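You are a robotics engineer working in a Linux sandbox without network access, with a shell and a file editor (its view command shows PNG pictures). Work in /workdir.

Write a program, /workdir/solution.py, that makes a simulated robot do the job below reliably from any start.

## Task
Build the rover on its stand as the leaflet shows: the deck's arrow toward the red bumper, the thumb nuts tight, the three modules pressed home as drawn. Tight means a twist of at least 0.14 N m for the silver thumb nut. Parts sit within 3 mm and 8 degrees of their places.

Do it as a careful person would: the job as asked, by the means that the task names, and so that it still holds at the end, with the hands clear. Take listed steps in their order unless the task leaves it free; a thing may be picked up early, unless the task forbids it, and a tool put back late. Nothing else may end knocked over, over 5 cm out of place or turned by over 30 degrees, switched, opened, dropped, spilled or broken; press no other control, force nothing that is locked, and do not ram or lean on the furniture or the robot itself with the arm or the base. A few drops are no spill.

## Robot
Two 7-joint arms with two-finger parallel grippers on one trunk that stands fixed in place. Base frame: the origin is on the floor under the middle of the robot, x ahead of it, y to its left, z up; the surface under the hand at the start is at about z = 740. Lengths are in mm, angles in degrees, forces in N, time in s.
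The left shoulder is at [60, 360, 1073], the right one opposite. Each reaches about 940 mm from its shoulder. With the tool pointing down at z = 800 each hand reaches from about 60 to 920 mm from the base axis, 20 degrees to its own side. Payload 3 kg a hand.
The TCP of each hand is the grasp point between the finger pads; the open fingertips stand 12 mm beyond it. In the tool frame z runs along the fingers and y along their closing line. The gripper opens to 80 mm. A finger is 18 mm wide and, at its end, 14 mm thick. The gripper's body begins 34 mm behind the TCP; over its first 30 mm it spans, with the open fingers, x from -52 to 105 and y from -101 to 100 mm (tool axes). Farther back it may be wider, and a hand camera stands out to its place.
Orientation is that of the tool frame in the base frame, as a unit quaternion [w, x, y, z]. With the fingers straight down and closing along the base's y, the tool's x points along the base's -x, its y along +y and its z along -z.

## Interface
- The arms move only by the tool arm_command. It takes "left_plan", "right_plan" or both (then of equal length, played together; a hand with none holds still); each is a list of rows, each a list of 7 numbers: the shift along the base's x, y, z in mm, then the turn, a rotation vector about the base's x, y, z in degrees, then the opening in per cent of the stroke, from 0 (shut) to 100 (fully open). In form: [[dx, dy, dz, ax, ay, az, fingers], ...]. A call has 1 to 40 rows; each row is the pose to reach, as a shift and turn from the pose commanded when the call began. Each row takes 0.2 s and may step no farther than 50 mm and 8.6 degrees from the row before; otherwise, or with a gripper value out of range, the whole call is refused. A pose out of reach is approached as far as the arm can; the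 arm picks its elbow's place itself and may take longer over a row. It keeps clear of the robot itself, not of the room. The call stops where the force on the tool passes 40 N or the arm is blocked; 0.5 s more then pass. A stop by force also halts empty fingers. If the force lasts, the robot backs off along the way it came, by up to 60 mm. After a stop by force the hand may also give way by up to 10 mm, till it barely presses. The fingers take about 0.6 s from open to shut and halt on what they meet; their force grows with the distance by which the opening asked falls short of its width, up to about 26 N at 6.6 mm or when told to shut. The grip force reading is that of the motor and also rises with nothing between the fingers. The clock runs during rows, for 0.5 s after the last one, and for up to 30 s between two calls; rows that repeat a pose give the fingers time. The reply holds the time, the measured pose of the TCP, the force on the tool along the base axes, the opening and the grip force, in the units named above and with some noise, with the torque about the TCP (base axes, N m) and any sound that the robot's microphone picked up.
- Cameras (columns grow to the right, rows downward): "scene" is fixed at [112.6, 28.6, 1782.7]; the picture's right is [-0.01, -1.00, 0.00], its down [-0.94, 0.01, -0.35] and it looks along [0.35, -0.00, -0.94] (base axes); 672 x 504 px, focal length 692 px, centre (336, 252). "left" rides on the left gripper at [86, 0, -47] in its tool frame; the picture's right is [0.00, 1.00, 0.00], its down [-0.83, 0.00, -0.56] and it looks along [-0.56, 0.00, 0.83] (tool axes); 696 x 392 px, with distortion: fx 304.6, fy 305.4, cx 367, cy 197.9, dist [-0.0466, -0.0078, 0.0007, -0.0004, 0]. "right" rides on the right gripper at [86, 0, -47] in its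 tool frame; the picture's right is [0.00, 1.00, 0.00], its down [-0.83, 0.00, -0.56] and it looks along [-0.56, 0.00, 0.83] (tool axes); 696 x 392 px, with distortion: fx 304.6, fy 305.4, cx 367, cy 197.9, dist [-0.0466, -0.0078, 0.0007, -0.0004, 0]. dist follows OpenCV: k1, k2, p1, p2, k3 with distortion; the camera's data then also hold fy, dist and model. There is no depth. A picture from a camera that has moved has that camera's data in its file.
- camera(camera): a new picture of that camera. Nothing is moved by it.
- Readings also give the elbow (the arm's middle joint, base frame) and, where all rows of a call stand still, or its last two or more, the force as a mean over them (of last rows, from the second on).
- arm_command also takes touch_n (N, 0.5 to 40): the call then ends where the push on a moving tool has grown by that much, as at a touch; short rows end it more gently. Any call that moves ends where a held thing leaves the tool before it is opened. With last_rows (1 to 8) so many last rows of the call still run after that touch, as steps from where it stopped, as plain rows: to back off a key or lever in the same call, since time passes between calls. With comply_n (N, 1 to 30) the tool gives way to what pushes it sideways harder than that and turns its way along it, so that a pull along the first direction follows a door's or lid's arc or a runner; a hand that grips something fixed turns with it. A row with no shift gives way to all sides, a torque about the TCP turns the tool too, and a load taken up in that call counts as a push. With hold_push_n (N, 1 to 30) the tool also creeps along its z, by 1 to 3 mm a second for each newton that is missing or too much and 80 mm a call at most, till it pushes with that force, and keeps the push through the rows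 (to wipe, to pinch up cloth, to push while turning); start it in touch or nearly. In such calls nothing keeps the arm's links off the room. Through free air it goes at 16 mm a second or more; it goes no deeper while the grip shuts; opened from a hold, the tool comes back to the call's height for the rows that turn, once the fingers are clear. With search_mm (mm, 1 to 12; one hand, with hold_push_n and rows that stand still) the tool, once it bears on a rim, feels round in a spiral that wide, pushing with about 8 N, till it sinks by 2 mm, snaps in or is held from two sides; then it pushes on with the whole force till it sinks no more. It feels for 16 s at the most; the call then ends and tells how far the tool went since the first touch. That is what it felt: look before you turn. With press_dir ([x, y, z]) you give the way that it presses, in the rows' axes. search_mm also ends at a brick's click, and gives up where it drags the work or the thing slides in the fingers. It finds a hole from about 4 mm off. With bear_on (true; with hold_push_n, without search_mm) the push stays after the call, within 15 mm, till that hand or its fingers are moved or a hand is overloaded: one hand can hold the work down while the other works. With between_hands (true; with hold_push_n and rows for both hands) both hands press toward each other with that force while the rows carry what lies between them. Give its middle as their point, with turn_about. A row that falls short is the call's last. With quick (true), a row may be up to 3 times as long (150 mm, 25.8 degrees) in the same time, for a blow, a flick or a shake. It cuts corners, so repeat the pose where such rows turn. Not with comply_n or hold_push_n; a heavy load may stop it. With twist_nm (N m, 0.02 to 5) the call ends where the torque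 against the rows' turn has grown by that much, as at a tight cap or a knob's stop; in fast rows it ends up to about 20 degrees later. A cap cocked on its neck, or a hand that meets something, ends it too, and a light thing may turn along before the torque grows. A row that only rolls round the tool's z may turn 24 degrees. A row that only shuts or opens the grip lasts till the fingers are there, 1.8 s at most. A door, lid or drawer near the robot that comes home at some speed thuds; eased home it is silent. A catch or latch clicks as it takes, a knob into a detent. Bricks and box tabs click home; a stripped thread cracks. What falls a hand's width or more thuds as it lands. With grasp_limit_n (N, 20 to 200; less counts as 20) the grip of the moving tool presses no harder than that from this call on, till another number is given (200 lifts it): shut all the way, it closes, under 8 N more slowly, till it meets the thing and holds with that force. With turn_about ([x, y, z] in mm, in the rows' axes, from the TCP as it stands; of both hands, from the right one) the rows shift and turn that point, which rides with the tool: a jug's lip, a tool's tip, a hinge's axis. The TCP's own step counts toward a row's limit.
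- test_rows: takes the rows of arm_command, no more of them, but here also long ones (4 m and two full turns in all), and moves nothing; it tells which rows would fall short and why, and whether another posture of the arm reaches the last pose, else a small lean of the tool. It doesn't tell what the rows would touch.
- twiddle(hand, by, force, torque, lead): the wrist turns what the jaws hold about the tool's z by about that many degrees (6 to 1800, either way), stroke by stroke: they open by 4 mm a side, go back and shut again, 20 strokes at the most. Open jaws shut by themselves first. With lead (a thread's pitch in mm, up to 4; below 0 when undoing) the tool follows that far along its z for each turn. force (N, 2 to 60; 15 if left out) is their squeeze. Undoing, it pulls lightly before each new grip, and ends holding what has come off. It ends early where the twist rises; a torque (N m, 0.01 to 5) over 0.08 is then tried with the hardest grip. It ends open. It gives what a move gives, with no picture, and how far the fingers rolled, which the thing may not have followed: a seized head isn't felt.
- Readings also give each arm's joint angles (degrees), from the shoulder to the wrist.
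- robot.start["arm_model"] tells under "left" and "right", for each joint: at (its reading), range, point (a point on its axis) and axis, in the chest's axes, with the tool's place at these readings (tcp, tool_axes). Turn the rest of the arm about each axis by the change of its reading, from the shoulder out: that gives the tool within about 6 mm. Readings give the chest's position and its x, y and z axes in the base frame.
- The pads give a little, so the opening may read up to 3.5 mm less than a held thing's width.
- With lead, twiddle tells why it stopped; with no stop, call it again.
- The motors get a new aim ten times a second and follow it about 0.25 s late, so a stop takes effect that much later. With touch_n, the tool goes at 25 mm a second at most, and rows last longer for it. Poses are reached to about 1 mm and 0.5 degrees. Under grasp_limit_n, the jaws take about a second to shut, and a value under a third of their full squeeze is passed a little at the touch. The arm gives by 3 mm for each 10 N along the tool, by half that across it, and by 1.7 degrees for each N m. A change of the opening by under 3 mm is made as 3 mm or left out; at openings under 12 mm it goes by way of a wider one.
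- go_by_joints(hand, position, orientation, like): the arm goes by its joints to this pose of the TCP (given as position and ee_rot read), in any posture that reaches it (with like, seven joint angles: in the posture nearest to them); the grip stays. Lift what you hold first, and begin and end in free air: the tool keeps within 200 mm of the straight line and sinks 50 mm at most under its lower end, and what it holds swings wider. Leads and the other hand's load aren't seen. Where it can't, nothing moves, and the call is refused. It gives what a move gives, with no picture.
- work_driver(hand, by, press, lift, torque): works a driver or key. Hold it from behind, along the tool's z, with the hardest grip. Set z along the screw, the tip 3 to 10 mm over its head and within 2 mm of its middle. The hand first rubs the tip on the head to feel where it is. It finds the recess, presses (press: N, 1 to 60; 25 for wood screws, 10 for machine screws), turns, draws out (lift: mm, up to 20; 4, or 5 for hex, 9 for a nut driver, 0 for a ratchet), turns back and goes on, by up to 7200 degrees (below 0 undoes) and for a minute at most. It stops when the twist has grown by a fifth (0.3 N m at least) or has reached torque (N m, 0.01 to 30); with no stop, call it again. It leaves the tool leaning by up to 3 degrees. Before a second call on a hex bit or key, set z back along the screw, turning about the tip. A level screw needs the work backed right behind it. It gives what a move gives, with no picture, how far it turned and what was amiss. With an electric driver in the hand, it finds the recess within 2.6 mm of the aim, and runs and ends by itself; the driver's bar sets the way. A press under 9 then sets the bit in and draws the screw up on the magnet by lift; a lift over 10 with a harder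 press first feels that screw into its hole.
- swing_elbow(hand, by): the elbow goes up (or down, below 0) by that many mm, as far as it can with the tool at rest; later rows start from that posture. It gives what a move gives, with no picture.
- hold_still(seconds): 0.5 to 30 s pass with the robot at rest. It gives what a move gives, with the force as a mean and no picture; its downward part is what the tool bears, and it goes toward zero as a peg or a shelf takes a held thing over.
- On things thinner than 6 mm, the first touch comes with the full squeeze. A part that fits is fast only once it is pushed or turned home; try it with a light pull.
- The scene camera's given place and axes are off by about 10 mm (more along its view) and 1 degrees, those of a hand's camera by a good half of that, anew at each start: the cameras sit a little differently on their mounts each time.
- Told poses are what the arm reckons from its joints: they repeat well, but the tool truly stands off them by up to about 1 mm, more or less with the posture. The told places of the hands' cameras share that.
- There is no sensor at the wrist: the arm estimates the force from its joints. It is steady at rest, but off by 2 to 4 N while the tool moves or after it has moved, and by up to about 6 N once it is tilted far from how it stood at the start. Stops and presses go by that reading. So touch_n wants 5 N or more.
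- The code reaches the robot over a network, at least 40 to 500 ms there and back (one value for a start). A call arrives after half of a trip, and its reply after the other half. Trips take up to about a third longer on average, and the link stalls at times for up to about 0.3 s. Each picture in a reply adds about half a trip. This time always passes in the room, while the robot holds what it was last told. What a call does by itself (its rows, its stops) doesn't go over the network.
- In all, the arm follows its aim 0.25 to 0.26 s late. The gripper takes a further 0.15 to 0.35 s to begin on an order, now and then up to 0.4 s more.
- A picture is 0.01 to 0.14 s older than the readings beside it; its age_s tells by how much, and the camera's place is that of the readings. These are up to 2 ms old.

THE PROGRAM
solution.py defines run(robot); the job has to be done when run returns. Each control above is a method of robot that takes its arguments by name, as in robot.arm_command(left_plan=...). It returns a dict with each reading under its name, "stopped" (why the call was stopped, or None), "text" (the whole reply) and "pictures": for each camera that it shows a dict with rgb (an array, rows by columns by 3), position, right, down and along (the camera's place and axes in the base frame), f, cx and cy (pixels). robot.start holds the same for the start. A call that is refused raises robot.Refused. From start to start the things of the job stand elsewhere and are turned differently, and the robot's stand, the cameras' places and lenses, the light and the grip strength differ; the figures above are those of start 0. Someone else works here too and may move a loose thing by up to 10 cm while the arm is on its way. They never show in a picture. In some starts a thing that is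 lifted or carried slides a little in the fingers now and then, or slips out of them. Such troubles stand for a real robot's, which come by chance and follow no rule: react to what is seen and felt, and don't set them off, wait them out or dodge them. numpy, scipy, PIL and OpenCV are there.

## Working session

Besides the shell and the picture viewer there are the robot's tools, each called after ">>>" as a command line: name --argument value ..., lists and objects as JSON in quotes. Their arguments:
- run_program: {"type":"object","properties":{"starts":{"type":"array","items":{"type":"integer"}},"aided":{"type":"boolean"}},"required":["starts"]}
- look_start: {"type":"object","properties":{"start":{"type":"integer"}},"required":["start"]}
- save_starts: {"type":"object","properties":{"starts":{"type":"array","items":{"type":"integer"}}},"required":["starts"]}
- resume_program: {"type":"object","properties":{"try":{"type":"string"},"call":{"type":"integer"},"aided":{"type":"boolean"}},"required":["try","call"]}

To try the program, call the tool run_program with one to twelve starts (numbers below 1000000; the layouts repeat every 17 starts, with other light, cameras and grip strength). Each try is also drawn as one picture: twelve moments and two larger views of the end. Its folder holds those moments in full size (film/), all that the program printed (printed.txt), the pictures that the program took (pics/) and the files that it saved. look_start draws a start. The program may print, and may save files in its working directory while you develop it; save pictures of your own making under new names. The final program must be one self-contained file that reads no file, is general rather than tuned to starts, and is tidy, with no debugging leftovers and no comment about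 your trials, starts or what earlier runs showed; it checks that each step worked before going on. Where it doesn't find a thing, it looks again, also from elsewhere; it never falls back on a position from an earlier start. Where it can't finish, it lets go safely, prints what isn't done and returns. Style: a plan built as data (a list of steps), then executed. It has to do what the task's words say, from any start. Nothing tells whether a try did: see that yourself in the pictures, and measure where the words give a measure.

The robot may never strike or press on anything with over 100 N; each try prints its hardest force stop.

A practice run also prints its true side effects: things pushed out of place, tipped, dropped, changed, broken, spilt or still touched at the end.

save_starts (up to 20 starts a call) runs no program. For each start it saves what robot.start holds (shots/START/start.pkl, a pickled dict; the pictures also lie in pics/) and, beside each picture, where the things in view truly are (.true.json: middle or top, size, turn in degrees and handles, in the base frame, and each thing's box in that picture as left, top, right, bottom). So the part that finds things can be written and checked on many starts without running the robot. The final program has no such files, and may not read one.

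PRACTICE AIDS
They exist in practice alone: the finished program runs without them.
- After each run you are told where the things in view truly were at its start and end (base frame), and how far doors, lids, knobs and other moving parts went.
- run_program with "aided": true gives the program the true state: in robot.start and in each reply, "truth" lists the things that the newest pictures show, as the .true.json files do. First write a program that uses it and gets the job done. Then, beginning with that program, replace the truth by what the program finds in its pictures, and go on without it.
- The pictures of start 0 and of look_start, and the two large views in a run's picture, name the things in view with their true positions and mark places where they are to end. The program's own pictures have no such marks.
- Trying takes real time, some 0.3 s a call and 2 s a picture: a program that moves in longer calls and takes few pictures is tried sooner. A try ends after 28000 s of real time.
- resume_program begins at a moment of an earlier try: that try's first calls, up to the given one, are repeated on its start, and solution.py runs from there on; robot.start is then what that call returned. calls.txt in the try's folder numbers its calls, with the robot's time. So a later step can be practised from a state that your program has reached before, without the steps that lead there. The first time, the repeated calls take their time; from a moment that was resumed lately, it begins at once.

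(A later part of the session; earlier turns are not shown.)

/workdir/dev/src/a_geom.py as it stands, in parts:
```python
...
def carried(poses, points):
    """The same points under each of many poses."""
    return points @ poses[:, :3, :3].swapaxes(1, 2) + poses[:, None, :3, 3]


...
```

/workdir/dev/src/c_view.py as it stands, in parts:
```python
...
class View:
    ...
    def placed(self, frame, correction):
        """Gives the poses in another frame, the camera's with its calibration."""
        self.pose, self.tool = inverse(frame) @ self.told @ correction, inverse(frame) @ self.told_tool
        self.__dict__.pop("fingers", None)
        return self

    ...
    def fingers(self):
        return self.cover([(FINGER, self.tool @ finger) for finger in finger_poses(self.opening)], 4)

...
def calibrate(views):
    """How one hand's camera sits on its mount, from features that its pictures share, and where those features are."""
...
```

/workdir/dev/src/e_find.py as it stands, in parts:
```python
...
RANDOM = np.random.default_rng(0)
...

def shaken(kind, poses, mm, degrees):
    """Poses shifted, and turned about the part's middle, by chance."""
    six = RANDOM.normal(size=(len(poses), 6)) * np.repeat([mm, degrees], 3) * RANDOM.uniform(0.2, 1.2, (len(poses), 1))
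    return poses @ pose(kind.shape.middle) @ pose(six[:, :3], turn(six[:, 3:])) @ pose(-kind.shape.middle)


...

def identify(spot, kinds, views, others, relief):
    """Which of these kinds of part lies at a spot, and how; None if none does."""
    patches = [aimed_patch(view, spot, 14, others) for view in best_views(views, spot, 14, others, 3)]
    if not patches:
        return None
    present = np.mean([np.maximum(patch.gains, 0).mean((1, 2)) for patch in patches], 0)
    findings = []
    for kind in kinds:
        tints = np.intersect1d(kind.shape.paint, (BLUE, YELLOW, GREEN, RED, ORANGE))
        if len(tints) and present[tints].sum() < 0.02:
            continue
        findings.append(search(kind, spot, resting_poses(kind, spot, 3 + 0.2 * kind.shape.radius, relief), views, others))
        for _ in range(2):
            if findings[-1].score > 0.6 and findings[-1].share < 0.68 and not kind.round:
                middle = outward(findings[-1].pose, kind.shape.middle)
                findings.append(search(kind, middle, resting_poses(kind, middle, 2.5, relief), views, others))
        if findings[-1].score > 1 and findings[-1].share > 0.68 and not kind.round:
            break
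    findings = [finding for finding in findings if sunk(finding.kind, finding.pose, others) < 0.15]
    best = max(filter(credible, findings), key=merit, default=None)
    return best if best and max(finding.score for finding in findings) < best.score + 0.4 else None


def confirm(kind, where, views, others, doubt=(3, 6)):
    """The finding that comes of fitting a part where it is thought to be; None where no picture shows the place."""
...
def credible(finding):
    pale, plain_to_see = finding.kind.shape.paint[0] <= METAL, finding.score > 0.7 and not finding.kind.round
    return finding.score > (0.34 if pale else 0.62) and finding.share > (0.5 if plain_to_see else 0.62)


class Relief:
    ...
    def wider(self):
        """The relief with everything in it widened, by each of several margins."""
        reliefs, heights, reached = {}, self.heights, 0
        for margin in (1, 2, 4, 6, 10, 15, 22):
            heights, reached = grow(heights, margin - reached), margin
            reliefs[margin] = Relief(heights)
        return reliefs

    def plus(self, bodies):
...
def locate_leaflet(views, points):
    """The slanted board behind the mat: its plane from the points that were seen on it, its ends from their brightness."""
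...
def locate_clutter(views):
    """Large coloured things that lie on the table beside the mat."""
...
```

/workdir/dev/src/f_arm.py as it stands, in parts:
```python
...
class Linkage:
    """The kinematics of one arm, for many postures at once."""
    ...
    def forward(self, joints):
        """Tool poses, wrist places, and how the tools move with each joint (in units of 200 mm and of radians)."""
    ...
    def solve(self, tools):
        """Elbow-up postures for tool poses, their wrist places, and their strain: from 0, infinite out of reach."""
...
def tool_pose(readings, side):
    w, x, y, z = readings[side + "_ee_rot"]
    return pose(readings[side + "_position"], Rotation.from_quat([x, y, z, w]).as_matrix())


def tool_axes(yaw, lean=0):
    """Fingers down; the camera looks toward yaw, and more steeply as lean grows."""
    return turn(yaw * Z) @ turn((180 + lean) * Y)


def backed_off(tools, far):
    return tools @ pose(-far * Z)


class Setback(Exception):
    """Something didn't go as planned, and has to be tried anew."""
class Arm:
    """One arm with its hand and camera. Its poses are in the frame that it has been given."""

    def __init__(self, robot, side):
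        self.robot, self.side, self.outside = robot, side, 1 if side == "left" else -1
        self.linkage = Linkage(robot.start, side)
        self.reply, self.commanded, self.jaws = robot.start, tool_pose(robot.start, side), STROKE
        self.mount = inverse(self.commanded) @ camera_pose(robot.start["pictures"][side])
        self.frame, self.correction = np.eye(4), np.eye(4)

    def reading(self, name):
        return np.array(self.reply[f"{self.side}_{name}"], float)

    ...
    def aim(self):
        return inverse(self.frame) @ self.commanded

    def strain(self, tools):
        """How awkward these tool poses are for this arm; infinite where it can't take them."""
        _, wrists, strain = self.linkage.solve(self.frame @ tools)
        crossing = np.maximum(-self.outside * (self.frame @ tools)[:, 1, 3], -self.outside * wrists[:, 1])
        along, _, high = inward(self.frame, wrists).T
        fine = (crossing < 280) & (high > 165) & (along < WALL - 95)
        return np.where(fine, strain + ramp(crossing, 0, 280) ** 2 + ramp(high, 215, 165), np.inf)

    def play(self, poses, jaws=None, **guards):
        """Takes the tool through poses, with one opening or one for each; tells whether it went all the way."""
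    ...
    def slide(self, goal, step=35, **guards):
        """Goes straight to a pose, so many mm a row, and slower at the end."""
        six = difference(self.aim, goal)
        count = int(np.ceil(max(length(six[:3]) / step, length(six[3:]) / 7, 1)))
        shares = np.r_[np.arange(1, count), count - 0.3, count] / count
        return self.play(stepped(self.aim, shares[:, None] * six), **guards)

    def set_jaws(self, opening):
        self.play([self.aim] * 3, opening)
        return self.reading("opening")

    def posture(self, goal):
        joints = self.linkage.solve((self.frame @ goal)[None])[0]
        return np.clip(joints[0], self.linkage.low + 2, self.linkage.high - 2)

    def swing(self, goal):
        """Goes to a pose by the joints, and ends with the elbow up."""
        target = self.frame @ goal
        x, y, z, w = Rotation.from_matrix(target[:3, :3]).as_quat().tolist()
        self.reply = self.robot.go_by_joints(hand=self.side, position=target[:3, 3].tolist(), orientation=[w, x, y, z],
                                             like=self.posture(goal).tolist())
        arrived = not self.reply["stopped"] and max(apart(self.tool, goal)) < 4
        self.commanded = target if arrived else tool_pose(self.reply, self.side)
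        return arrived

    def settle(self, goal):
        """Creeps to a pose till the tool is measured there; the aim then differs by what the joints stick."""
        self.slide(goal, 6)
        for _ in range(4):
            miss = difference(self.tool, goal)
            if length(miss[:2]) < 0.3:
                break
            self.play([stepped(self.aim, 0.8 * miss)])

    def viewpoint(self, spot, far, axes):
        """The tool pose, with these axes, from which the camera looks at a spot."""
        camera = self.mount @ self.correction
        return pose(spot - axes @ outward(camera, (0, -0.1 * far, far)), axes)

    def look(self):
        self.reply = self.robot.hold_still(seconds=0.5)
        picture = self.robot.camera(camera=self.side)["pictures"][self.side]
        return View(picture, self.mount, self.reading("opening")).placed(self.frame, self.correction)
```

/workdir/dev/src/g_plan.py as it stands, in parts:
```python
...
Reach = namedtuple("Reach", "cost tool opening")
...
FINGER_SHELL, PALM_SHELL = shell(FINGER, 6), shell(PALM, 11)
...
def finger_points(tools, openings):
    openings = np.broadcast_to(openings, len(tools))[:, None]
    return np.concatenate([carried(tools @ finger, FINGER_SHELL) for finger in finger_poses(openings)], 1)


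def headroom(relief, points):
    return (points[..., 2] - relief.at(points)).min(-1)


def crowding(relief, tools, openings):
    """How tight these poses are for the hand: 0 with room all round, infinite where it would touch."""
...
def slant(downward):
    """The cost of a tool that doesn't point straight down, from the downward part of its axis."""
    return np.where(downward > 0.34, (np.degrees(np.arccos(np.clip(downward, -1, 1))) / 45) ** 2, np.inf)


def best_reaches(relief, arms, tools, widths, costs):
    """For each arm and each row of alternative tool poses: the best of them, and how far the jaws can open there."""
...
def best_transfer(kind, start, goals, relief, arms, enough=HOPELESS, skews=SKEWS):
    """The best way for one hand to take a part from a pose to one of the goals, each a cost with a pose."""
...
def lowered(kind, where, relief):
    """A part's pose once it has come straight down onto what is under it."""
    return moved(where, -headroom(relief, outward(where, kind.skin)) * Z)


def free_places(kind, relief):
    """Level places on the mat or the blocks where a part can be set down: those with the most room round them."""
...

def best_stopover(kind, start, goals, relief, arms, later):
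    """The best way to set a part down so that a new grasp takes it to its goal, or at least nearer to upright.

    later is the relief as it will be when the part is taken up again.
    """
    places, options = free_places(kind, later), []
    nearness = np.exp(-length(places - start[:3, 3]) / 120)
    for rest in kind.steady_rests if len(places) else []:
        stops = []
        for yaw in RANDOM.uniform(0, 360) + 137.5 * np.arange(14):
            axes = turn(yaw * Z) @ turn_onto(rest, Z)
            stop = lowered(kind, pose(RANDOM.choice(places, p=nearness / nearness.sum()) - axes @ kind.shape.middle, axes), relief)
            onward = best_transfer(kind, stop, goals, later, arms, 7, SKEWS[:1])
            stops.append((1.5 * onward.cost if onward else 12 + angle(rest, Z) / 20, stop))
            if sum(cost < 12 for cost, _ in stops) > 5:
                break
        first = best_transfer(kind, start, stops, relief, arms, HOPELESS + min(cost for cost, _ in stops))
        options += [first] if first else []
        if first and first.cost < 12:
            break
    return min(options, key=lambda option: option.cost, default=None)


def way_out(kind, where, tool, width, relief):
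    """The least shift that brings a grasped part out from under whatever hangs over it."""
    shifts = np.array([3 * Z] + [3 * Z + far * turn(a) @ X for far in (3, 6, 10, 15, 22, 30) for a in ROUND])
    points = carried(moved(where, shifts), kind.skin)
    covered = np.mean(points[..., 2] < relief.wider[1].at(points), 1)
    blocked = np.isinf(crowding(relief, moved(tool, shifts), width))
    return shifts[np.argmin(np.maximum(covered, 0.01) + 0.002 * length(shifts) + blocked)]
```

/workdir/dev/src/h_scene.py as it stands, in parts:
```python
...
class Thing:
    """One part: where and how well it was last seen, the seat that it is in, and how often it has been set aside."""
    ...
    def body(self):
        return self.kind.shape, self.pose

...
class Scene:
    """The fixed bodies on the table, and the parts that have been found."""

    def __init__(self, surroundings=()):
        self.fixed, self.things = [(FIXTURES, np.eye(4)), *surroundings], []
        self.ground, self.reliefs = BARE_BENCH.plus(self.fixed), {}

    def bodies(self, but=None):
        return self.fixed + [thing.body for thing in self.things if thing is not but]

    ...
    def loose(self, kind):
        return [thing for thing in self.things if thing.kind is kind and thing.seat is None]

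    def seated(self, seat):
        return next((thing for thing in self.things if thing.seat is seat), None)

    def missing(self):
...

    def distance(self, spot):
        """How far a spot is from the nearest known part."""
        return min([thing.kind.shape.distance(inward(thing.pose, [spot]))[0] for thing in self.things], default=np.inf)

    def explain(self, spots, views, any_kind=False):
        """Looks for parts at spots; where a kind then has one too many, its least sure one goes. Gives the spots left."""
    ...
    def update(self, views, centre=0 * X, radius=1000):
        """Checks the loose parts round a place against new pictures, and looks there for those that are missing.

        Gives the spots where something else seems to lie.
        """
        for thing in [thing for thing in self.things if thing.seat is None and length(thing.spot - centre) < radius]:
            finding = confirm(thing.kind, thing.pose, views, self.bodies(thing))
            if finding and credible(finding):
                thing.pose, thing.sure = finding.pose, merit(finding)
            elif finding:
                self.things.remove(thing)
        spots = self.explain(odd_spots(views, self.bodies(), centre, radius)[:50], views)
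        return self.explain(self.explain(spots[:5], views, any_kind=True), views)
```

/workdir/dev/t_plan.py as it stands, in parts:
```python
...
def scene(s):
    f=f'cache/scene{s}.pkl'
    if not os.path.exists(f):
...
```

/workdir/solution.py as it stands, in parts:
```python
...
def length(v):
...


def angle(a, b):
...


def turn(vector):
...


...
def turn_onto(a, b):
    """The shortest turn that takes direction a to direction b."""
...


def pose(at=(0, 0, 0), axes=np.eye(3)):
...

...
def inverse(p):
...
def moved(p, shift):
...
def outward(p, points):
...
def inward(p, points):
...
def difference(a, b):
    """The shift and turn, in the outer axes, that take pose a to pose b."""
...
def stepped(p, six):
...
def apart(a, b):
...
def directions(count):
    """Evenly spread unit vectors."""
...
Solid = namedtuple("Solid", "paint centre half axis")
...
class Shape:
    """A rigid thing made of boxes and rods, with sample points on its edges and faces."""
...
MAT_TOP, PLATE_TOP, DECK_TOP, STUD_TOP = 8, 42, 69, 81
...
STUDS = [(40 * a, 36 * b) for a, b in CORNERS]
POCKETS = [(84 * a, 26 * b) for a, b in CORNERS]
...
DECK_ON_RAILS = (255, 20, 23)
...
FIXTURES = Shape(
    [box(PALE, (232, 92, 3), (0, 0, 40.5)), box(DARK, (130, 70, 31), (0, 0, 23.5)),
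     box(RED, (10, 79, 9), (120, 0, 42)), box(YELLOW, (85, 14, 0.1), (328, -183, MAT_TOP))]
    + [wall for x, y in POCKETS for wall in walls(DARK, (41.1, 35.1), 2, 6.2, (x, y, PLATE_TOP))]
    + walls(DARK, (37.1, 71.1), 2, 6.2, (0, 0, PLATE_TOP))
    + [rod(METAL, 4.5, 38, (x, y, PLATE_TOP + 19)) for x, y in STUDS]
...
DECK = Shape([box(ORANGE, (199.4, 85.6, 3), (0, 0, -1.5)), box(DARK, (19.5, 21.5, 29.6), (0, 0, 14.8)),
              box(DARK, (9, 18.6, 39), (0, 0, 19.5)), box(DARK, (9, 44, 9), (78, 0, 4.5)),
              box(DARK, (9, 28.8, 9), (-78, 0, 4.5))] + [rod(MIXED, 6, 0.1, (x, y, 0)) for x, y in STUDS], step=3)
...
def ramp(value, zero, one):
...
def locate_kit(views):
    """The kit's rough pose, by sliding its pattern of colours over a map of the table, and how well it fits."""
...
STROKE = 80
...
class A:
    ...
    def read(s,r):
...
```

```bash
cd /workdir/dev && python - <<'E'
p='src/e_find.py'; s=open(p).read()
s=s.replace('''def shaken(''','''def likest(kind, a, b):
    """Of the poses that look like b, the one that is nearest to a."""
    if kind.round:
        axis = max((s * b[:3, 2] for s in np.rint(kind.alike[:, 2, 2])), key=a[:3, 2].dot)
        return pose(b[:3, 3], turn_onto(a[:3, 2], axis) @ a[:3, :3])
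    return min(b @ kind.alike, key=lambda other: apart(a, other)[1])


def shaken(''')
open(p,'w').write(s)
p='src/f_arm.py'; s=open(p).read()
s=s.replace('''        self.frame, self.correction = np.eye(4), np.eye(4)
''','''        self.frame, self.correction = np.eye(4), np.eye(4)
        self.load, self.held = None, np.eye(4)
''')
s=s.replace('''"""One arm with its hand and camera. Its poses are in the frame that it has been given."""''','''"""One arm with its hand, its camera and what it holds. Its poses are in the frame that it has been given."""''')
old=s[s.index("    def set_jaws"):s.index("    def posture")]
s=s.replace(old,'''    def set_jaws(self, opening):
        if abs(opening - self.jaws) > 1:
            self.play([self.aim] * 2, opening)
        return self.reading("opening")

''')
old=s[s.index("        self.reply = self.robot.go_by_joints"):s.index("        arrived = ")]
s=s.replace(old,'''        try:
            self.reply = self.robot.go_by_joints(hand=self.side, position=target[:3, 3].tolist(),
                                                 orientation=[w, x, y, z], like=self.posture(goal).tolist())
        except self.robot.Refused:
            return False
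''')
old=s[s.index("    def settle"):s.index("    def viewpoint")]
s=s.replace(old,'''    def settle(self, goal, within=0.3, **guards):
        """Creeps to a pose till the tool is measured there; the aim then differs by what the joints stick."""
        free = self.slide(goal, 6, **guards)
        for _ in range(4):
            miss = difference(self.tool, goal)
            if not free or not within < length(miss[:3] * (1, 1, 0.5)) < 3:
                break
            free = self.play([stepped(self.aim, 0.8 * miss)])
        return free and apart(self.tool, goal)[0] < 2

    def eyes(self, tools):
        return (tools @ self.mount @ self.correction)[..., :3, 3]

''')
open(p,'w').write(s)
E
cat > src/i_hands.py <<'E'


# ---------------------------------------------------------------- moving, looking, taking and leaving

# Where each hand looks on its own side of the table: x, y, and the camera's yaw and lean.
SURVEY = [(150, -60, -70, 5), (380, -30, -60, 10), (360, -140, 0, 28), (200, -140, 0, 12), (50, -140, 0, 28),
          (20, 0, 80, -12), (180, -130, 90, 10), (330, 20, 100, 10), (370, 90, 160, 28), (210, 90, 180, 16),
          (50, 100, 180, 28), (230, -60, 170, 48)]


def hand_points(arm, tools):
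    """Points on the hand and its load, for each tool pose."""
    points = [carried(tools, PALM_SHELL), finger_points(tools, arm.reading("opening"))]
    return np.concatenate(points + ([carried(tools @ arm.held, arm.load.kind.skin)] if arm.load else []), 1)


class Hands:
    """The two arms at the table, of which one works at a time."""

    def __init__(self, robot):
        self.arms, self.scene, self.working = [Arm(robot, "left"), Arm(robot, "right")], None, None

    def rest_pose(self, arm):
        return inverse(arm.frame) @ pose((400, 400 * arm.outside, 1200), tool_axes(0))

    def lookout(self, arm, ahead=520, aside=220):
        return inverse(arm.frame) @ pose((ahead, aside * arm.outside, 1120), tool_axes(0, 18))

    def by_turn(self):
        """The arms, the one at work first."""
        return sorted(self.arms, key=lambda arm: arm is not self.working)

    def nearer_arm(self, spot):
        return max(self.arms, key=lambda arm: arm.outside * outward(arm.frame, spot)[1] + 160 * (arm is self.working))

    def retire(self):
        if self.working:
            self.travel(self.working, self.rest_pose(self.working))
        self.working = None

    def travel(self, arm, goal):
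        """Takes the hand up, across and down to a pose, as low as is clear of everything."""
        if arm is not self.working:
            self.retire()
            self.working = arm
        relief, shares = self.scene.relief(arm.load).wider[15], np.linspace(0, 1, 30)[:, None]
        near = abs(arm.posture(goal) - arm.reading("joint angles")).max() < 12
        for rise in range(0, 260, 12):
            level = min(arm.aim[2, 3], goal[2, 3]) + rise
            first, last = (moved(end, max(level - end[2, 3], 0) * Z) for end in (arm.aim, goal))
            if near:
                way = stepped(first, shares * difference(first, last))
            else:
                joints = arm.reading("joint angles") + (arm.posture(first) - arm.posture(arm.aim) + 180) % 360 - 180
                way = inverse(arm.frame) @ arm.linkage.forward(joints + shares * (arm.posture(last) - joints))[0]
            if headroom(relief, hand_points(arm, way)).min() > (6 if near else 24):
                break
        free = apart(arm.aim, first)[0] < 1 or arm.slide(first, 25 if arm.load else 35)
        free = free and (arm.slide(last, 20) if near else self.cross(arm, last))
        if not (free and (apart(last, goal)[0] < 1 or arm.slide(goal, 14))):
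            raise Setback(f"the {arm.side} hand was stopped on its way")

    def cross(self, arm, goal):
        """Swings to a pose; where the robot refuses that, by way of the lookout."""
        before = arm.reply
        if arm.swing(goal) or arm.reply is not before:
            return apart(arm.aim, goal)[0] < 1
        high = moved(arm.aim, max(280 - arm.aim[2, 3], 0) * Z)
        return arm.slide(high) and (arm.swing(self.lookout(arm)) or arm.slide(self.lookout(arm))) and arm.swing(goal)

    def observe(self, arm, spot, eyes=(), then=None, fars=(150, 190, 240), but=None):
        """A picture of a spot from where nothing hides it, and from another side than the given eyes."""
        tools = np.array([arm.viewpoint(spot, far, tool_axes(yaw, lean))
                          for far in fars for yaw in range(0, 360, 15) for lean in (0, 14, 28)])
        relief, sights = self.scene.relief(but), arm.eyes(tools) - spot
        costs = arm.strain(tools) + length(sights) / 60 + 9 * ramp(headroom(relief.wider[15], hand_points(arm, tools)), 25, 15)
        for shift in 8 * directions(6) * (1, 1, 0):
            costs += 0.6 * (headroom(relief, spot + shift + np.linspace(0.08, 0.9, 40)[:, None] * sights[:, None]) < 0)
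        for eye in eyes:
            costs += 3 * ramp(angle(sights, eye - spot), 50, 10)
        postures = arm.linkage.solve(arm.frame @ tools)[0]
        costs += abs(postures - (arm.reading("joint angles") if then is None else arm.posture(then))).max(1) / 150
        if np.isinf(costs.min()):
            raise Setback(f"the {arm.side} hand can't get a look at the place")
        self.travel(arm, tools[costs.argmin()])
        return arm.look()

    def look_round(self, spot, count, fars, but=None):
        arm, views = self.nearer_arm(spot), []
        arm.set_jaws(STROKE)
        for _ in range(count):
            views.append(self.observe(arm, spot, [view.eye for view in views], fars=fars, but=but))
        return views

    def sweep(self, arm, turned=0):
        """Pictures of one hand's side of the table."""
        views = []
        for x, y, yaw, lean in SURVEY:
            spot, leans = np.array([-arm.outside * x, y, 15]), lean + np.array([0, -8, 8, -16, 16, -28, 28])
            tools = np.array([arm.viewpoint(spot, 230, tool_axes(90 - arm.outside * yaw + turned + more, tilt))
                              for more in (0, 25, -25) for tilt in leans])
            clear = headroom(self.scene.relief().wider[15], hand_points(arm, tools)) > 25
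            for tool in tools[clear & (arm.strain(tools) < 1.5)][:1]:
                self.travel(arm, tool)
                arm.set_jaws(STROKE)
                views.append(arm.look())
        return views

    def refind(self, thing, views):
        """Corrects a part's pose from new pictures; one that isn't there any more is struck off."""
        kind, others = thing.kind, self.scene.bodies(thing)
        finding = confirm(kind, thing.pose, views, others)
        if not (finding and credible(finding) and finding.share > 0.62):
            finding = identify(thing.spot, [kind], views, others, self.scene.relief(thing)) or finding
        if not (finding and credible(finding)):
            self.scene.lose(thing)
            raise Setback(f"the {kind.name} isn't where it was")
        thing.pose = likest(kind, thing.pose, finding.pose)
        if kind.round and abs(thing.pose[2, 2]) > np.cos(np.radians(7)):
            thing.pose = likest(kind, thing.pose, pose(thing.pose[:3, 3], turn(180 * X * (thing.pose[2, 2] < 0))))

    def take(self, thing, transfer):
        """Looks at a part from two sides, grasps it as planned and lifts it."""
        arm, kind, planned, (_, tool, opening) = transfer.arm, thing.kind, thing.pose, transfer.pick
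        ready = backed_off(tool, 50)
        views = [self.observe(arm, thing.spot, [arm.eyes(ready)], ready, but=thing)]
        arm.set_jaws(opening)
        self.travel(arm, ready)
        self.refind(thing, views + [arm.look()])
        shifts = np.array(list(itertools.product((0, -1, 1, -2, 2), (0, -0.8, 0.8), (0, -0.7, -1.4, -2.1))))
        tools = thing.pose @ inverse(planned) @ tool @ pose(shifts)
        relief = self.scene.relief(thing)
        costs = crowding(relief, tools, opening) + 0.6 * length(shifts)
        mm, degrees = apart(planned, thing.pose)
        if mm > 8 or degrees > 12 or np.isinf(costs.min()):
            raise Setback(f"the {kind.name} lies otherwise than it seemed")
        tool = tools[costs.argmin()]
        if not (arm.settle(backed_off(tool, 20), 0.7) and arm.settle(tool, 0.5, touch_n=14)):
            raise Setback(f"the fingers met something beside the {kind.name}")
        arm.load = thing
        width = arm.set_jaws(0)
        arm.held = moved(transfer.held, inward(arm.tool, tools[0, :3, 3]) * (1, 0, 1))
        if not -3.6 < width - transfer.width < 1.5:
            self.let_go(arm, opening)
            raise Setback(f"the jaws missed the {kind.name}")
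        out = moved(arm.aim, way_out(kind, thing.pose, tool, width, relief))
        if not arm.play([stepped(arm.aim, share * difference(arm.aim, out)) for share in (0.3, 0.6, 1)]
                        + [moved(out, rise * Z) for rise in (5, 12, 20)]):
            raise Setback(f"the {kind.name} didn't come up")

    def let_go(self, arm, opening):
        """Opens the jaws and draws them back."""
        if arm.load:
            arm.load.pose, arm.load = arm.tool @ arm.held, None
        arm.set_jaws(opening)
        arm.play([backed_off(arm.aim, back) for back in (3, 8, 16, 27, 40, 50)])

    def study_load(self, arm):
        """Takes a picture and corrects from it how the load sits in the fingers."""
        view, kind = arm.look(), arm.load.kind
        if view.opening < 4:
            raise Setback(f"the {kind.name} has slipped out")
        others = [(shape, inverse(view.tool) @ where) for shape, where in self.scene.bodies(arm.load)]
        view.placed(view.told_tool, arm.correction)
        firm = fit(kind.shape, arm.held, [view], others, (0.2, 0.5, 1, 0.4, 0.6, 0.4), (5, 3, 2))
        slid = fit(kind.shape, arm.held, [view], others, (3, 0.5, 3, 3, 10, 0.5), (16, 11, 7, 4, 3, 2))
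        arm.held = slid[0] if slid[1] > firm[1] + 0.1 else firm[0]
        return view.placed(arm.frame, arm.correction)

    def set_down(self, arm, put):
        """Stands the load on the bench, with the tool about as planned."""
        self.travel(arm, moved(put.tool, 22 * Z))
        self.study_load(arm)
        relief = self.scene.relief(arm.load)
        down = min(headroom(relief, outward(arm.aim @ arm.held, arm.load.kind.skin)) + 0.6,
                   headroom(relief, finger_points(arm.aim[None], put.opening))[0] - 0.5)
        arm.slide(moved(arm.aim, -down * Z), 5, touch_n=12)
        self.let_go(arm, put.opening)

    def set_aside(self, arm):
        """Finds a free place for the load as it is held now, and leaves it there."""
        kind, relief = arm.load.kind, self.scene.relief(arm.load)
        stops = [stop for rest in kind.steady_rests for stop in stops_for(kind, rest, arm.tool[:3, 3], relief, 40)]
        tools = moved(np.array(stops) @ inverse(arm.held), np.array([0, 2, 5, 9])[:, None, None] * Z)
        costs = slant(-tools[..., 2, 2]) + np.arange(4)[:, None] + np.arange(len(stops)) // 40
        reach, = best_reaches(relief, [arm], tools.reshape(1, -1, 4, 4), arm.reading("opening")[None], costs.reshape(1, -1))
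        if np.isinf(reach.cost[0]):
            raise Setback(f"there is no place to set the {kind.name} down")
        self.set_down(arm, Reach(*(column[0] for column in reach)))

    def recover(self):
        """After a setback: brings the working hand into free air, with nothing in it."""
        arm = self.working
        if not arm:
            return
        if arm.load and arm.reading("opening") < 4:
            arm.load.pose = lowered(arm.load.kind, arm.tool @ arm.held, self.scene.relief(arm.load))
            self.scene.lose(arm.load)
            arm.load = None
        if headroom(self.scene.relief(arm.load).wider[15], hand_points(arm, arm.tool[None]))[0] < 20:
            arm.slide(moved(arm.tool, 45 * Z) if arm.load else backed_off(arm.tool, 35), 8)
        if arm.load:
            self.study_load(arm)
            self.set_aside(arm)
E
cat > src/j_job.py <<'E'


# ---------------------------------------------------------------- the steps of the job

# Where a part belongs; how far above that it begins to go in; the heights at which it may be let go; its push in N.
Seat = namedtuple("Seat", "name kind pose entry drops push", defaults=[(0,), 0])
PROBES = [0 * X] + [far * turn(a * Z) @ X for far in (0.8, 1.6) for a in (0, 180, 90, 270, 45, 225, 135, 315)]
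TWIST = 0.25


def goals_of(seat):
    return [(0.25 * k, moved(seat.pose, drop * Z)) for k, drop in enumerate(seat.drops)]


class Builder(Hands):
    """Each step either does its part of the job and sees that it is done, or raises a Setback and can be tried anew."""

    def find_kit(self):
        """Finds the mat from above, then calibrates the cameras and finds all that lies about from near by."""
        views, score = [], 0
        for ahead, aside in ((520, 220), (640, 260), (420, 300)):
            if score < 0.9:
                for arm in self.arms:
                    arm.frame = np.eye(4)
                    arm.swing(self.lookout(arm, ahead, aside)) or arm.slide(self.lookout(arm, ahead, aside))
                views += [arm.look() for arm in self.arms]
                frame, score = locate_kit(views)
        if score < 0.7:
            raise Setback("the kit isn't in sight")
        frame = frame @ fit(FIXTURES, np.eye(4), [view.placed(frame, np.eye(4)) for view in views], (), LEVEL, (8, 5, 3))[0]
        self.scene = Scene([(LEAFLET, pose((0, 230, 139), turn(60 * X)))])
        for arm in self.arms:
            arm.frame = frame
        self.working = self.arms[0]
        sweeps = [(arm, self.sweep(arm)) for arm in self.arms[::-1]]
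        points = []
        for arm, views in sweeps:
            arm.correction, seen = calibrate(views)
            points.append(seen)
        for _ in range(2):
            views = [view.placed(frame, arm.correction) for arm, views in sweeps for view in views]
            frame = frame @ fit(FIXTURES, np.eye(4), views, (), (10, 10, 10, 0.001, 0.001, 3), (4, 2, 1.5))[0]
        views = [view.placed(frame, arm.correction) for arm, views in sweeps for view in views]
        for arm in self.arms:
            arm.frame = frame
        self.scene = Scene(locate_leaflet(views, inward(frame, np.concatenate(points))) + locate_clutter(views))
        self.scene.things.append(Thing(KINDS["deck"], fit(DECK, pose(DECK_ON_RAILS), views, (), LEVEL, (12, 7, 4, 2))[0]))
        self.scene.update(views)

    def find_parts(self):
        """Looks for the parts that are missing: where they were, at odd spots, and then all over the table."""
        for wide in (False, True):
            if wide and self.scene.missing():
                turned = RANDOM.uniform(-30, 30)
                self.scene.update([view for arm in self.by_turn() for view in self.sweep(arm, turned)])
            for _ in range(4):
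                if self.scene.missing() and self.scene.leads:
                    spot, radius = self.scene.leads.pop(0)
                    self.scene.update(self.look_round(spot, 3 + radius // 60, (130 + radius,)), spot, radius)

    def make_room(self, seats):
        """Sets aside the parts that the growing rover would put out of reach."""
        for number, seat in enumerate(seats):
            built = [(earlier.kind.shape, earlier.pose) for earlier in seats[:number]]
            if not built or seats[number - 1].kind is seat.kind:
                continue
            for thing in self.scene.loose(seat.kind):
                if np.any(abs(thing.spot[:2]) > (215, 135)) or thing.stopovers > 1:
                    continue
                relief, goals = self.scene.relief(thing), goals_of(seat)
                later = relief.plus(built)
                if not best_transfer(thing.kind, thing.pose, goals, later, self.arms, 2.5):
                    transfer = best_stopover(thing.kind, thing.pose, goals, relief, self.by_turn(), later)
                    if transfer:
                        self.shift(thing, transfer)

    def shift(self, thing, transfer):
        self.take(thing, transfer)
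        thing.stopovers += 1
        self.set_down(transfer.arm, transfer.put)

    def fetch(self, seat):
        """Takes the handiest part for a seat, setting it down in between where one grasp won't do."""
        goals = goals_of(seat)
        for _ in range(4):
            if not self.scene.loose(seat.kind):
                self.find_parts()
            options = []
            for thing in sorted(self.scene.loose(seat.kind), key=lambda thing: length(thing.spot)):
                direct = best_transfer(seat.kind, thing.pose, goals, self.scene.relief(thing), self.by_turn())
                options.append((direct.cost if direct else np.inf, thing, direct))
                if options[-1][0] < 2.2:
                    break
            for cost, thing, direct in sorted(options, key=lambda option: option[0]):
                relief = self.scene.relief(thing)
                detour = cost > 3 + 2 * thing.stopovers and best_stopover(seat.kind, thing.pose, goals, relief, self.by_turn(), relief)
                if detour and detour.cost / 2 + 1 < cost:
                    self.shift(thing, detour)
                    break
                if direct:
                    self.take(thing, direct)
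                    return direct
        raise Setback(f"no {seat.kind.name} lies where a hand can take it")

    def locate_seat(self, seat, views, others):
        """Where a seat is by these pictures of the chassis or the deck."""
        deck = self.scene.seated(DECK_SEAT)
        shape, where, home = (DECK, deck.pose, DECK_SEAT.pose) if deck else (CHASSIS, np.eye(4), np.eye(4))
        others = [body for body in others if body[0] not in (shape, FIXTURES)]
        found, _ = fit(shape, where, views, others, (0.5, 0.5, 0.01, 0.005, 0.005, 0.05), (5, 3, 2))
        return found @ inverse(home) @ seat.pose

    def line_up(self, arm, seat):
        """Brings the load over its seat, by pictures that show both; gives the tool's pose for the part at home."""
        for _ in range(4):
            view = self.study_load(arm)
            load = view.tool @ arm.held
            target = self.locate_seat(seat, [view], self.scene.bodies(arm.load) + [(seat.kind.shape, load)])
            tool = likest(seat.kind, load, target) @ inverse(arm.held)
            hover = moved(tool, (seat.entry + 12) * Z)
            mm, degrees = apart(view.tool, hover)
            if mm < 3 and degrees < 4:
                return tool
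            if np.isinf(arm.strain(hover[None]) + crowding(self.scene.relief(arm.load), hover[None], view.opening)):
                break
            arm.slide(hover, 8)
        raise Setback(f"the {seat.kind.name} sits badly in the fingers")

    def sink(self, arm, down):
        """Lowers the aim slowly; gives how far the tool stays behind, which grows by 3 mm for each 10 N."""
        goal = arm.tool[2, 3] - down
        arm.slide(moved(arm.aim, -down * Z), 3)
        return arm.tool[2, 3] - goal

    def enter(self, arm, seat, tool):
        """Feels for the way into a seat, in ever wider rings."""
        toward = turn_onto(X, tool[:3, 0] * (1, 1, 0))
        for probe in PROBES:
            arm.settle(moved(tool, toward @ probe + (seat.entry + 2) * Z))
            if arm.reading("opening") < 4:
                break
            if self.sink(arm, 6) < 2:
                return
        raise Setback(f"the {seat.kind.name} didn't go into its place")

    def place(self, seat):
        """Fetches a part, puts it in its seat and looks whether it is there."""
        if self.scene.seated(seat):
            return
        transfer = self.fetch(seat)
        arm, thing = transfer.arm, transfer.arm.load
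        drop = (transfer.put.tool @ transfer.held)[2, 3] - seat.pose[2, 3]
        self.travel(arm, moved(transfer.put.tool, (seat.entry + 12 - drop) * Z))
        tool = self.line_up(arm, seat)
        if seat.push:
            arm.settle(moved(tool, (seat.entry + 2) * Z))
            for _ in range(4):
                self.sink(arm, 4)
            arm.slide(moved(arm.aim, (arm.tool[2, 3] - arm.aim[2, 3] - 1) * Z), 3)
        else:
            self.enter(arm, seat, tool)
            if self.sink(arm, arm.tool[2, 3] - tool[2, 3] - drop + 1) > 3.5:
                raise Setback(f"the {seat.kind.name} stuck on its way in")
        self.let_go(arm, transfer.put.opening)
        thing.pose = tool @ arm.held
        self.approve(thing, seat, [arm.look()])

    def approve(self, thing, seat, views):
        thing.pose, thing.seat = likest(seat.kind, thing.pose, seat.pose), seat

    def tighten(self, seat):
        pass

    def press(self, seat):
        pass


LEVEL = (10, 10, 0.01, 0.001, 0.001, 3)
PLACES = ["rear left", "front left", "rear right", "front right"]
DECK_SEAT = Seat("deck", KINDS["deck"], pose(DECK_TOP * Z), 15)
LOWER_SEATS = (
    [Seat(f"{place} wheel drive", KINDS["wheel drive"], pose((x, y, 52.7), turn(180 * Z * (y < 0))), 6.2)
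     for place, (x, y) in zip(PLACES, POCKETS)]
    + [Seat("battery", KINDS["battery"], pose(51.5 * Z), 6.2)]
    + [Seat(f"{place} spacer", KINDS["spacer"], pose((x, y, 54)), 39, (1, 7, 14, 22)) for place, (x, y) in zip(PLACES, STUDS)])
NUT_SEATS = [Seat(f"{place} thumb nut", KINDS["thumb nut"], pose((x, y, 75)), 12, (4,)) for place, (x, y) in zip(PLACES, STUDS)]
MODULE_SEATS = [Seat(name, KINDS[name], pose(at), 8, (0,), 30) for name, at
                in (("controller", (78, 0, 79.3)), ("motor driver", (-78, 0, 79.6)), ("range sensor", (0, 0, 119)))]
SEATS = LOWER_SEATS + [DECK_SEAT] + NUT_SEATS + MODULE_SEATS

Step = namedtuple("Step", "name action arguments", defaults=[()])
PLAN = (
    [Step("find the kit", Builder.find_kit), Step("find the parts", Builder.find_parts),
     Step("make room round the chassis", Builder.make_room, [SEATS])]
    + [Step(f"place the {seat.name}", Builder.place, [seat]) for seat in LOWER_SEATS + [DECK_SEAT]]
    + [Step(f"{action.__name__} the {seat.name}", action, [seat]) for seat in NUT_SEATS for action in (Builder.place, Builder.tighten)]
    + [Step(f"{action.__name__} the {seat.name}", action, [seat]) for seat in MODULE_SEATS for action in (Builder.place, Builder.press)]
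    + [Step("take the hands away", Builder.retire)])


def attempt(builder, step, tries=8):
    """Carries a step out, anew after each setback; gives the last setback if it never worked."""
    trouble = None
    for _ in range(tries):
        try:
            if trouble:
                builder.recover()
                builder.find_parts()
            return step.action(builder, *step.arguments)
        except Setback as setback:
            trouble = setback
            print(f"{step.name}: {setback}")
    return trouble


def run(robot):
    builder = Builder(robot)
    for number, step in enumerate(PLAN):
        if attempt(builder, step):
            print("Not done:", ", ".join(step.name for step in PLAN[number:]))
            return
E
python - <<'E'
p='src/h_scene.py'; s=open(p).read()
s=s.replace('''"""The fixed bodies on the table, and the parts that have been found."""''','''"""The fixed bodies on the table, the parts that have been found, and leads: where to look for the others."""''')
s=s.replace("self.fixed, self.things = [(FIXTURES, np.eye(4)), *surroundings], []","self.fixed, self.things, self.leads = [(FIXTURES, np.eye(4)), *surroundings], [], []")
s=s.replace('''    def distance(self''','''    def lose(self, thing):
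        self.things.remove(thing)
        self.leads.insert(0, (thing.spot, 130))

    def distance(self''')
s=s.replace('''missing.

        Gives the spots where something else seems to lie.
        """''','''missing."""''').replace('''            elif finding:
                self.things.remove(thing)
''','''            elif finding:
                self.things.remove(thing)
                self.leads.append((thing.spot, 40))
''').replace('''        return self.explain(self.explain(spots[:5], views, any_kind=True), views)
''','''        spots = self.explain(self.explain(spots[:5], views, any_kind=True), views)
        self.leads = [(spot, 40) for spot in spots[:3]] + self.leads if self.missing() else []
''')
open(p,'w').write(s)
p='src/g_plan.py'; s=open(p).read()
s=s.replace('''def best_stopover(''','''def stops_for(kind, rest, near, relief, count):
    """Poses, turned every way, in which a part can be set down with one side up."""
    places = free_places(kind, relief)
    nearness = np.exp(-length(places - near) / 120)
    for yaw in RANDOM.uniform(0, 360) + 137.5 * np.arange(count if len(places) else 0):
        axes = turn(yaw * Z) @ turn_onto(rest, Z)
        yield lowered(kind, pose(RANDOM.choice(places, p=nearness / nearness.sum()) - axes @ kind.shape.middle, axes), relief)


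def best_stopover(''')
old=s[s.index("    places, options = free_places"):s.index("            onward = ")]
s=s.replace(old,'''    options = []
    for rest in kind.steady_rests:
        stops = []
        for stop in stops_for(kind, rest, start[:3, 3], later, 14):
''').replace("first = best_transfer(kind, start, stops,","first = stops and best_transfer(kind, start, stops,")
open(p,'w').write(s)
E
cat > z_dev.py <<'E'


# ================================================================ development wrapper
import pickle, time, os, sys, traceback, glob
np.set_printoptions(precision=1, suppress=True, linewidth=200)
cv2.setNumThreads(1)
_OUT = open('log.txt', 'w'); _T0 = time.time(); _N = [0]; _TS = [0]
def say(*a): print(f'#{_N[0]}', *a, file=_OUT, flush=True)
def fmt(p): return f"({p[0,3]:.1f},{p[1,3]:.1f},{p[2,3]:.1f} t{angle(p[:3,2],Z):.0f})"
def six(a, b): return ' '.join(f'{v:.1f}' for v in difference(a, b))
class Spy:
    def __init__(s, r): s.r = r; s.start = r.start; s.Refused = r.Refused
    def __getattr__(s, name):
        def call(**k):
            t = time.time()
            try: r = getattr(s.r, name)(**k)
            except s.Refused as e: say('REFUSED', name, e); raise
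            _N[0] += 1; _TS[0] = r.get('time_s', _TS[0])
            h = k.get('hand') or ('left' if 'left_plan' in k else 'right' if 'right_plan' in k else None)
            extra = [l[:170] for l in r['text'].split('\n') if not l.startswith(('left_', 'right_', 'chest', 'time_s', 'stops so far'))]
            if h: say('  .', name[:3], h[0], len(k.get(h + '_plan', [])), r[h + '_position'], 'F', r[h + '_wrist_force'], 'M', r[h + '_wrist_torque'], 'op', r[h + '_opening'], r[h + '_finger_force'], f"q{np.array(r[h + '_joint angles']).astype(int).tolist()} {time.time() - t:.1f}s")
            if h and extra: say('  NOTE', extra)
            return r
        return call
def wrap(owner, name, after=None, before=None):
    f = owner[name] if isinstance(owner, dict) else getattr(owner, name)
    def g(*a, **k):
        m = before(*a, **k) if before else None
        r = f(*a, **k)
        if after: after(r, m, *a, **k)
        return r
    g.__name__ = name
    owner.__setitem__(name, g) if isinstance(owner, dict) else setattr(owner, name, g)
_B = [None]; os.makedirs('views', exist_ok=True)
def things(b): return [(t.kind.name, t.pose, t.seat and t.seat.name, t.stopovers) for t in b.scene.things] if b.scene else []
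def _look(v, m, arm):
    d = {k: x for k, x in v.__dict__.items() if k != 'rgb'}
    pickle.dump(dict(view=d, png=cv2.imencode('.png', v.rgb)[1], side=arm.side, things=things(_B[0]), load=arm.load and _B[0].scene.things.index(arm.load), held=arm.held, frame=arm.frame, correction=arm.correction), open(f'views/{_N[0]}.pkl', 'wb')); say('  look')
wrap(Arm, 'look', _look)
wrap(Hands, 'take', before=lambda s, t, tr: say('TAKE', t.kind.name, fmt(t.pose), f"{tr.arm.side} c{tr.cost:.1f} w{tr.width:.0f} op{tr.pick.opening:.0f}/{tr.put.opening:.0f} {angle(tr.pick.tool[:3,2],-Z):.0f}/{angle(tr.put.tool[:3,2],-Z):.0f} ->", fmt(tr.put.tool @ tr.held)))
wrap(Hands, 'refind', lambda r, m, s, t, v: say(' refind', six(m, t.pose)), lambda s, t, v: t.pose)
wrap(Hands, 'study_load', lambda r, m, s, a: say(' held', six(m, a.held)), lambda s, a: a.held)
wrap(Builder, 'locate_seat', lambda r, m, s, seat, *a: say(' seat', six(seat.pose, r)))
wrap(Builder, 'sink', lambda r, m, s, a, d, *x: say(f' sink {d:.1f} lag {r:.1f} part', fmt(a.tool @ a.held), 'F', a.reading('wrist_force')))
wrap(Arm, 'settle', lambda r, m, a, g, *x, **k: say('  settle', r, _N[0] - m, six(g, a.tool)), lambda *a, **k: _N[0])
wrap(globals(), 'confirm', lambda r, m, k, w, *a, **kw: say('  confirm', k.name, r and f'{r.score:.2f}/{r.share:.2f} {six(w, r.pose)}'))
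wrap(globals(), 'identify', lambda r, m, spot, *a: say('  identify', spot, r and f'{r.kind.name} {r.score:.2f}/{r.share:.2f} {fmt(r.pose)}'))
wrap(globals(), 'fit', lambda r, m, sh, st, *a, **k: sys._getframe(2).f_code.co_name not in ('search', 'confirm') and say('  fit', sys._getframe(2).f_code.co_name, f'{r[1]:.2f}', six(st, r[0])))
_print = print
def print(*a, **k):
    if 'file' not in k: say('PRINT', *a)
    _print(*a, **k)
def checkpoint(b, n):
    arms = [{k: x for k, x in a.__dict__.items() if k not in ('robot', 'linkage', 'reply', 'load')} | dict(link=a.linkage.__dict__) for a in b.arms]
    extra = {k: v for k, v in b.__dict__.items() if k not in ('arms', 'scene', 'working')}
    pickle.dump(dict(step=n, arms=arms, extra=extra, working=b.working and b.working.side, things=things(b), fixed=[([tuple(x) for x in s.solids], s.step, p) for s, p in b.scene.fixed[1:]]), open(f'ck{_N[0]}.pkl', 'wb'))
def restore(robot, f):
    d = pickle.load(open(f, 'rb')); b = Builder.__new__(Builder); b.arms = []; b.__dict__.update(d['extra'])
    for x in d['arms']:
        a = Arm.__new__(Arm); a.linkage = Linkage.__new__(Linkage); a.linkage.__dict__.update(x.pop('link')); a.__dict__.update(x, robot=robot, reply=robot.start, load=None); b.arms.append(a)
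    b.working = next((a for a in b.arms if a.side == d['working']), None)
    b.scene = Scene([(Shape([Solid(*x) for x in s], st), p) for s, st, p in d['fixed']])
    for n, p, seat, so in d['things']:
        t = Thing(KINDS[n], p); t.stopovers = so; t.seat = next((s for s in SEATS if s.name == seat), None); b.scene.things.append(t)
    return b, d['step']
RESUME, UNTIL, ONLY = None, 99, None
_attempt, _run, _Builder_init = attempt, run, Builder.__init__
def attempt(b, step, *a, **k):
    _B[0] = b; n = [s.name for s in PLAN].index(step.name) if step.name in [s.name for s in PLAN] else -1
    if n >= UNTIL: return None
    say('STEP', n, step.name, f'sim {_TS[0]:.0f} real {time.time() - _T0:.0f} cpu {time.process_time():.0f}')
    if b.scene and n >= 0: checkpoint(b, n)
    return _attempt(b, step, *a, **k)
def run(robot):
    robot = Spy(robot)
    try:
        if RESUME:
            b, n = restore(robot, RESUME); _B[0] = b; _N[0] = int(RESUME.split('ck')[-1][:-4])
            if callable(ONLY): ONLY(b)
            else:
                for step in [PLAN[k] for k in ONLY] if ONLY else PLAN[n:]:
                    if attempt(b, step): break
        else: _run(robot)
    except Exception: say('CRASH', traceback.format_exc()); raise
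    import resource
    say('END', f'sim {_TS[0]:.0f} real {time.time() - _T0:.0f} cpu {time.process_time():.0f} mem {resource.getrusage(0).ru_maxrss >> 10}')
E
cat > build.sh <<'E'
#!/bin/bash
# build.sh            -> final solution;  build.sh dev "python lines" [extra file] -> with logging wrapper
cd /workdir/dev
cat src/*.py > ../solution.py
if [ "$1" = dev ]; then cat z_dev.py >> ../solution.py; [ -n "$3" ] && cat $3 >> ../solution.py; echo "$2" >> ../solution.py; fi
python -m py_compile ../solution.py && wc -l ../solution.py
E
chmod +x build.sh; sed -i '1s|.*|#!/usr/bin/env bash|' build.sh; bash build.sh dev "UNTIL=14"; df -h /workdir | tail -1
```

```text
1876 ../solution.py
/dev/vda        252G  2.2G   80G   3% /
```

>>> run_program --starts '[0,11]' --aided true

```text
start 0: the program ran to its end; ended at 759 s after 435 calls; force stops 0; side effects: none; picture: runs/009_start0/film.png
truly, at the start (base frame, mm): wheel drive middle [543.0, 297.0, 768.0], turned -74.0 degrees; wheel drive middle [450.0, 284.0, 768.0], turned -122.0 degrees; wheel drive middle [660.0, 140.0, 763.0], turned -35.0 degrees; wheel drive middle [426.0, 184.0, 768.0], turned 38.0 degrees; rover battery middle [467.0, 25.0, 757.0], turned -18.0 degrees; deck spacer middle [371.0, -132.0, 760.0], turned -82.0 degrees; deck spacer middle [627.0, -137.0, 760.0], turned -90.0 degrees; deck spacer middle [478.0, -243.0, 760.0], turned -12.0 degrees; deck spacer middle [693.0, -418.0, 752.0], turned 34.0 degrees; rover deck middle [578.0, -323.0, 781.0], turned -90.0 degrees; silver thumb nut middle [352.0, 109.0, 750.0], turned 91.0 degrees; silver thumb nut middle [405.0, -285.0, 754.0], turned -3.0 degrees; silver thumb nut middle [427.0, -137.0, 754.0], turned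 -80.0 degrees; silver thumb nut middle [500.0, -105.0, 754.0], turned 88.0 degrees; motor driver middle [494.0, -294.0, 757.0], turned 31.0 degrees; rover controller middle [483.0, -177.0, 754.0], turned -7.0 degrees
truly, at the end (base frame, mm): wheel drive middle [592.0, -152.0, 793.0], turned 89.0 degrees; wheel drive middle [524.0, -151.0, 793.0], turned -90.0 degrees; wheel drive middle [525.0, 17.0, 793.0], turned -90.0 degrees; wheel drive middle [593.0, 17.0, 793.0], turned 90.0 degrees; rover battery middle [559.0, -68.0, 793.0], turned 90.0 degrees; deck spacer middle [594.0, -108.0, 794.0], turned -2.0 degrees; deck spacer middle [522.0, -27.0, 794.0], turned -138.0 degrees; deck spacer middle [595.0, -27.0, 794.0], turned 29.0 degrees; deck spacer middle [522.0, -107.0, 794.0], turned 3.0 degrees; rover deck middle [559.0, -68.0, 827.0], turned -90.0 degrees; silver thumb nut middle [352.0, 109.0, 750.0], turned 91.0 degrees; silver thumb nut middle [405.0, -285.0, 754.0], turned -3.0 degrees; silver thumb nut middle [594.0, -28.0, 820.0], turned 96.0 degrees; silver thumb nut middle [382.0, 2.0, 754.0], turned 36.0 degrees; motor driver middle [494.0, -294.0, 757.0], turned 31.0 degrees; rover controller middle [394.0, -58.0, 754.0], turned 119.0 degrees

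start 11: the program ran to its end; ended at 279 s after 165 calls; force stops 0; side effects: none; picture: runs/009_start11/film.png
truly, at the start (base frame, mm): wheel drive middle [358.0, 218.0, 768.0], turned -163.0 degrees; wheel drive middle [589.0, 241.0, 765.0], turned 111.0 degrees; wheel drive middle [492.0, 279.0, 768.0], turned 32.0 degrees; wheel drive middle [546.0, 374.0, 768.0], turned -134.0 degrees; rover battery middle [400.0, 139.0, 757.0], turned 125.0 degrees; deck spacer middle [305.0, -50.0, 752.0], turned -60.0 degrees; deck spacer middle [592.0, -28.0, 760.0], turned -99.0 degrees; deck spacer middle [480.0, -368.0, 752.0], turned 103.0 degrees; deck spacer middle [385.0, -304.0, 760.0], turned -165.0 degrees; rover deck middle [528.0, -223.0, 781.0], turned -90.0 degrees; silver thumb nut middle [348.0, -201.0, 754.0], turned 148.0 degrees; silver thumb nut middle [317.0, 8.0, 754.0], turned 30.0 degrees; silver thumb nut middle [316.0, 85.0, 754.0], turned 29.0 degrees; silver thumb nut middle [349.0, -277.0, 754.0], turned 130.0 degrees; motor driver middle [617.0, -223.0, 750.0], turned -65.0 degrees; rover controller middle [395.0, -394.0, 746.0], turned 36.0 degrees
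truly, at the end (base frame, mm): wheel drive middle [358.0, 218.0, 768.0], turned -163.0 degrees; wheel drive middle [589.0, 241.0, 765.0], turned 111.0 degrees; wheel drive middle [492.0, 279.0, 768.0], turned 32.0 degrees; wheel drive middle [546.0, 374.0, 768.0], turned -134.0 degrees; rover battery middle [400.0, 139.0, 757.0], turned 125.0 degrees; deck spacer middle [305.0, -50.0, 752.0], turned -60.0 degrees; deck spacer middle [592.0, -28.0, 760.0], turned -99.0 degrees; deck spacer middle [480.0, -368.0, 752.0], turned 103.0 degrees; deck spacer middle [385.0, -304.0, 760.0], turned -165.0 degrees; rover deck middle [528.0, -223.0, 781.0], turned -90.0 degrees; silver thumb nut middle [348.0, -201.0, 754.0], turned 147.0 degrees; silver thumb nut middle [317.0, 8.0, 754.0], turned 30.0 degrees; silver thumb nut middle [316.0, 85.0, 754.0], turned 29.0 degrees; silver thumb nut middle [349.0, -277.0, 754.0], turned 130.0 degrees; motor driver middle [617.0, -223.0, 750.0], turned -65.0 degrees; rover controller middle [395.0, -394.0, 746.0], turned 36.0 degrees
make room round the chassis: the jaws missed the range sensor
make room round the chassis: the range sensor lies otherwise than it seemed
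make room round the chassis: the range sensor lies otherwise than it seemed
make room round the chassis: the jaws missed the range sensor
make room round the chassis: the range sensor lies otherwise than it seemed
make room round the chassis: the jaws missed the range sensor
make room round the chassis: the range sensor lies otherwise than it seemed
make room round the chassis: the range sensor lies otherwise than it seemed
Not done: make room round the chassis, place the rear left wheel drive, place the front left wheel drive, place the rear right wheel drive, place the front right wheel drive, place the battery, place the rear left spacer, place the front left spacer, place the rear right spacer, place the front right spacer, place the deck, place the rear left thumb nut, tighten the rear left thumb nut, place the front left thumb nut, tighten the front left thumb nut, place the rear right thumb nut, tighten the rear right thumb nut, place the front right thumb nut, tighten the front right thumb nut, place the controller, press the controller, place the motor driver, press the motor driver, place the range sensor, press the range sensor, take the hands away
```

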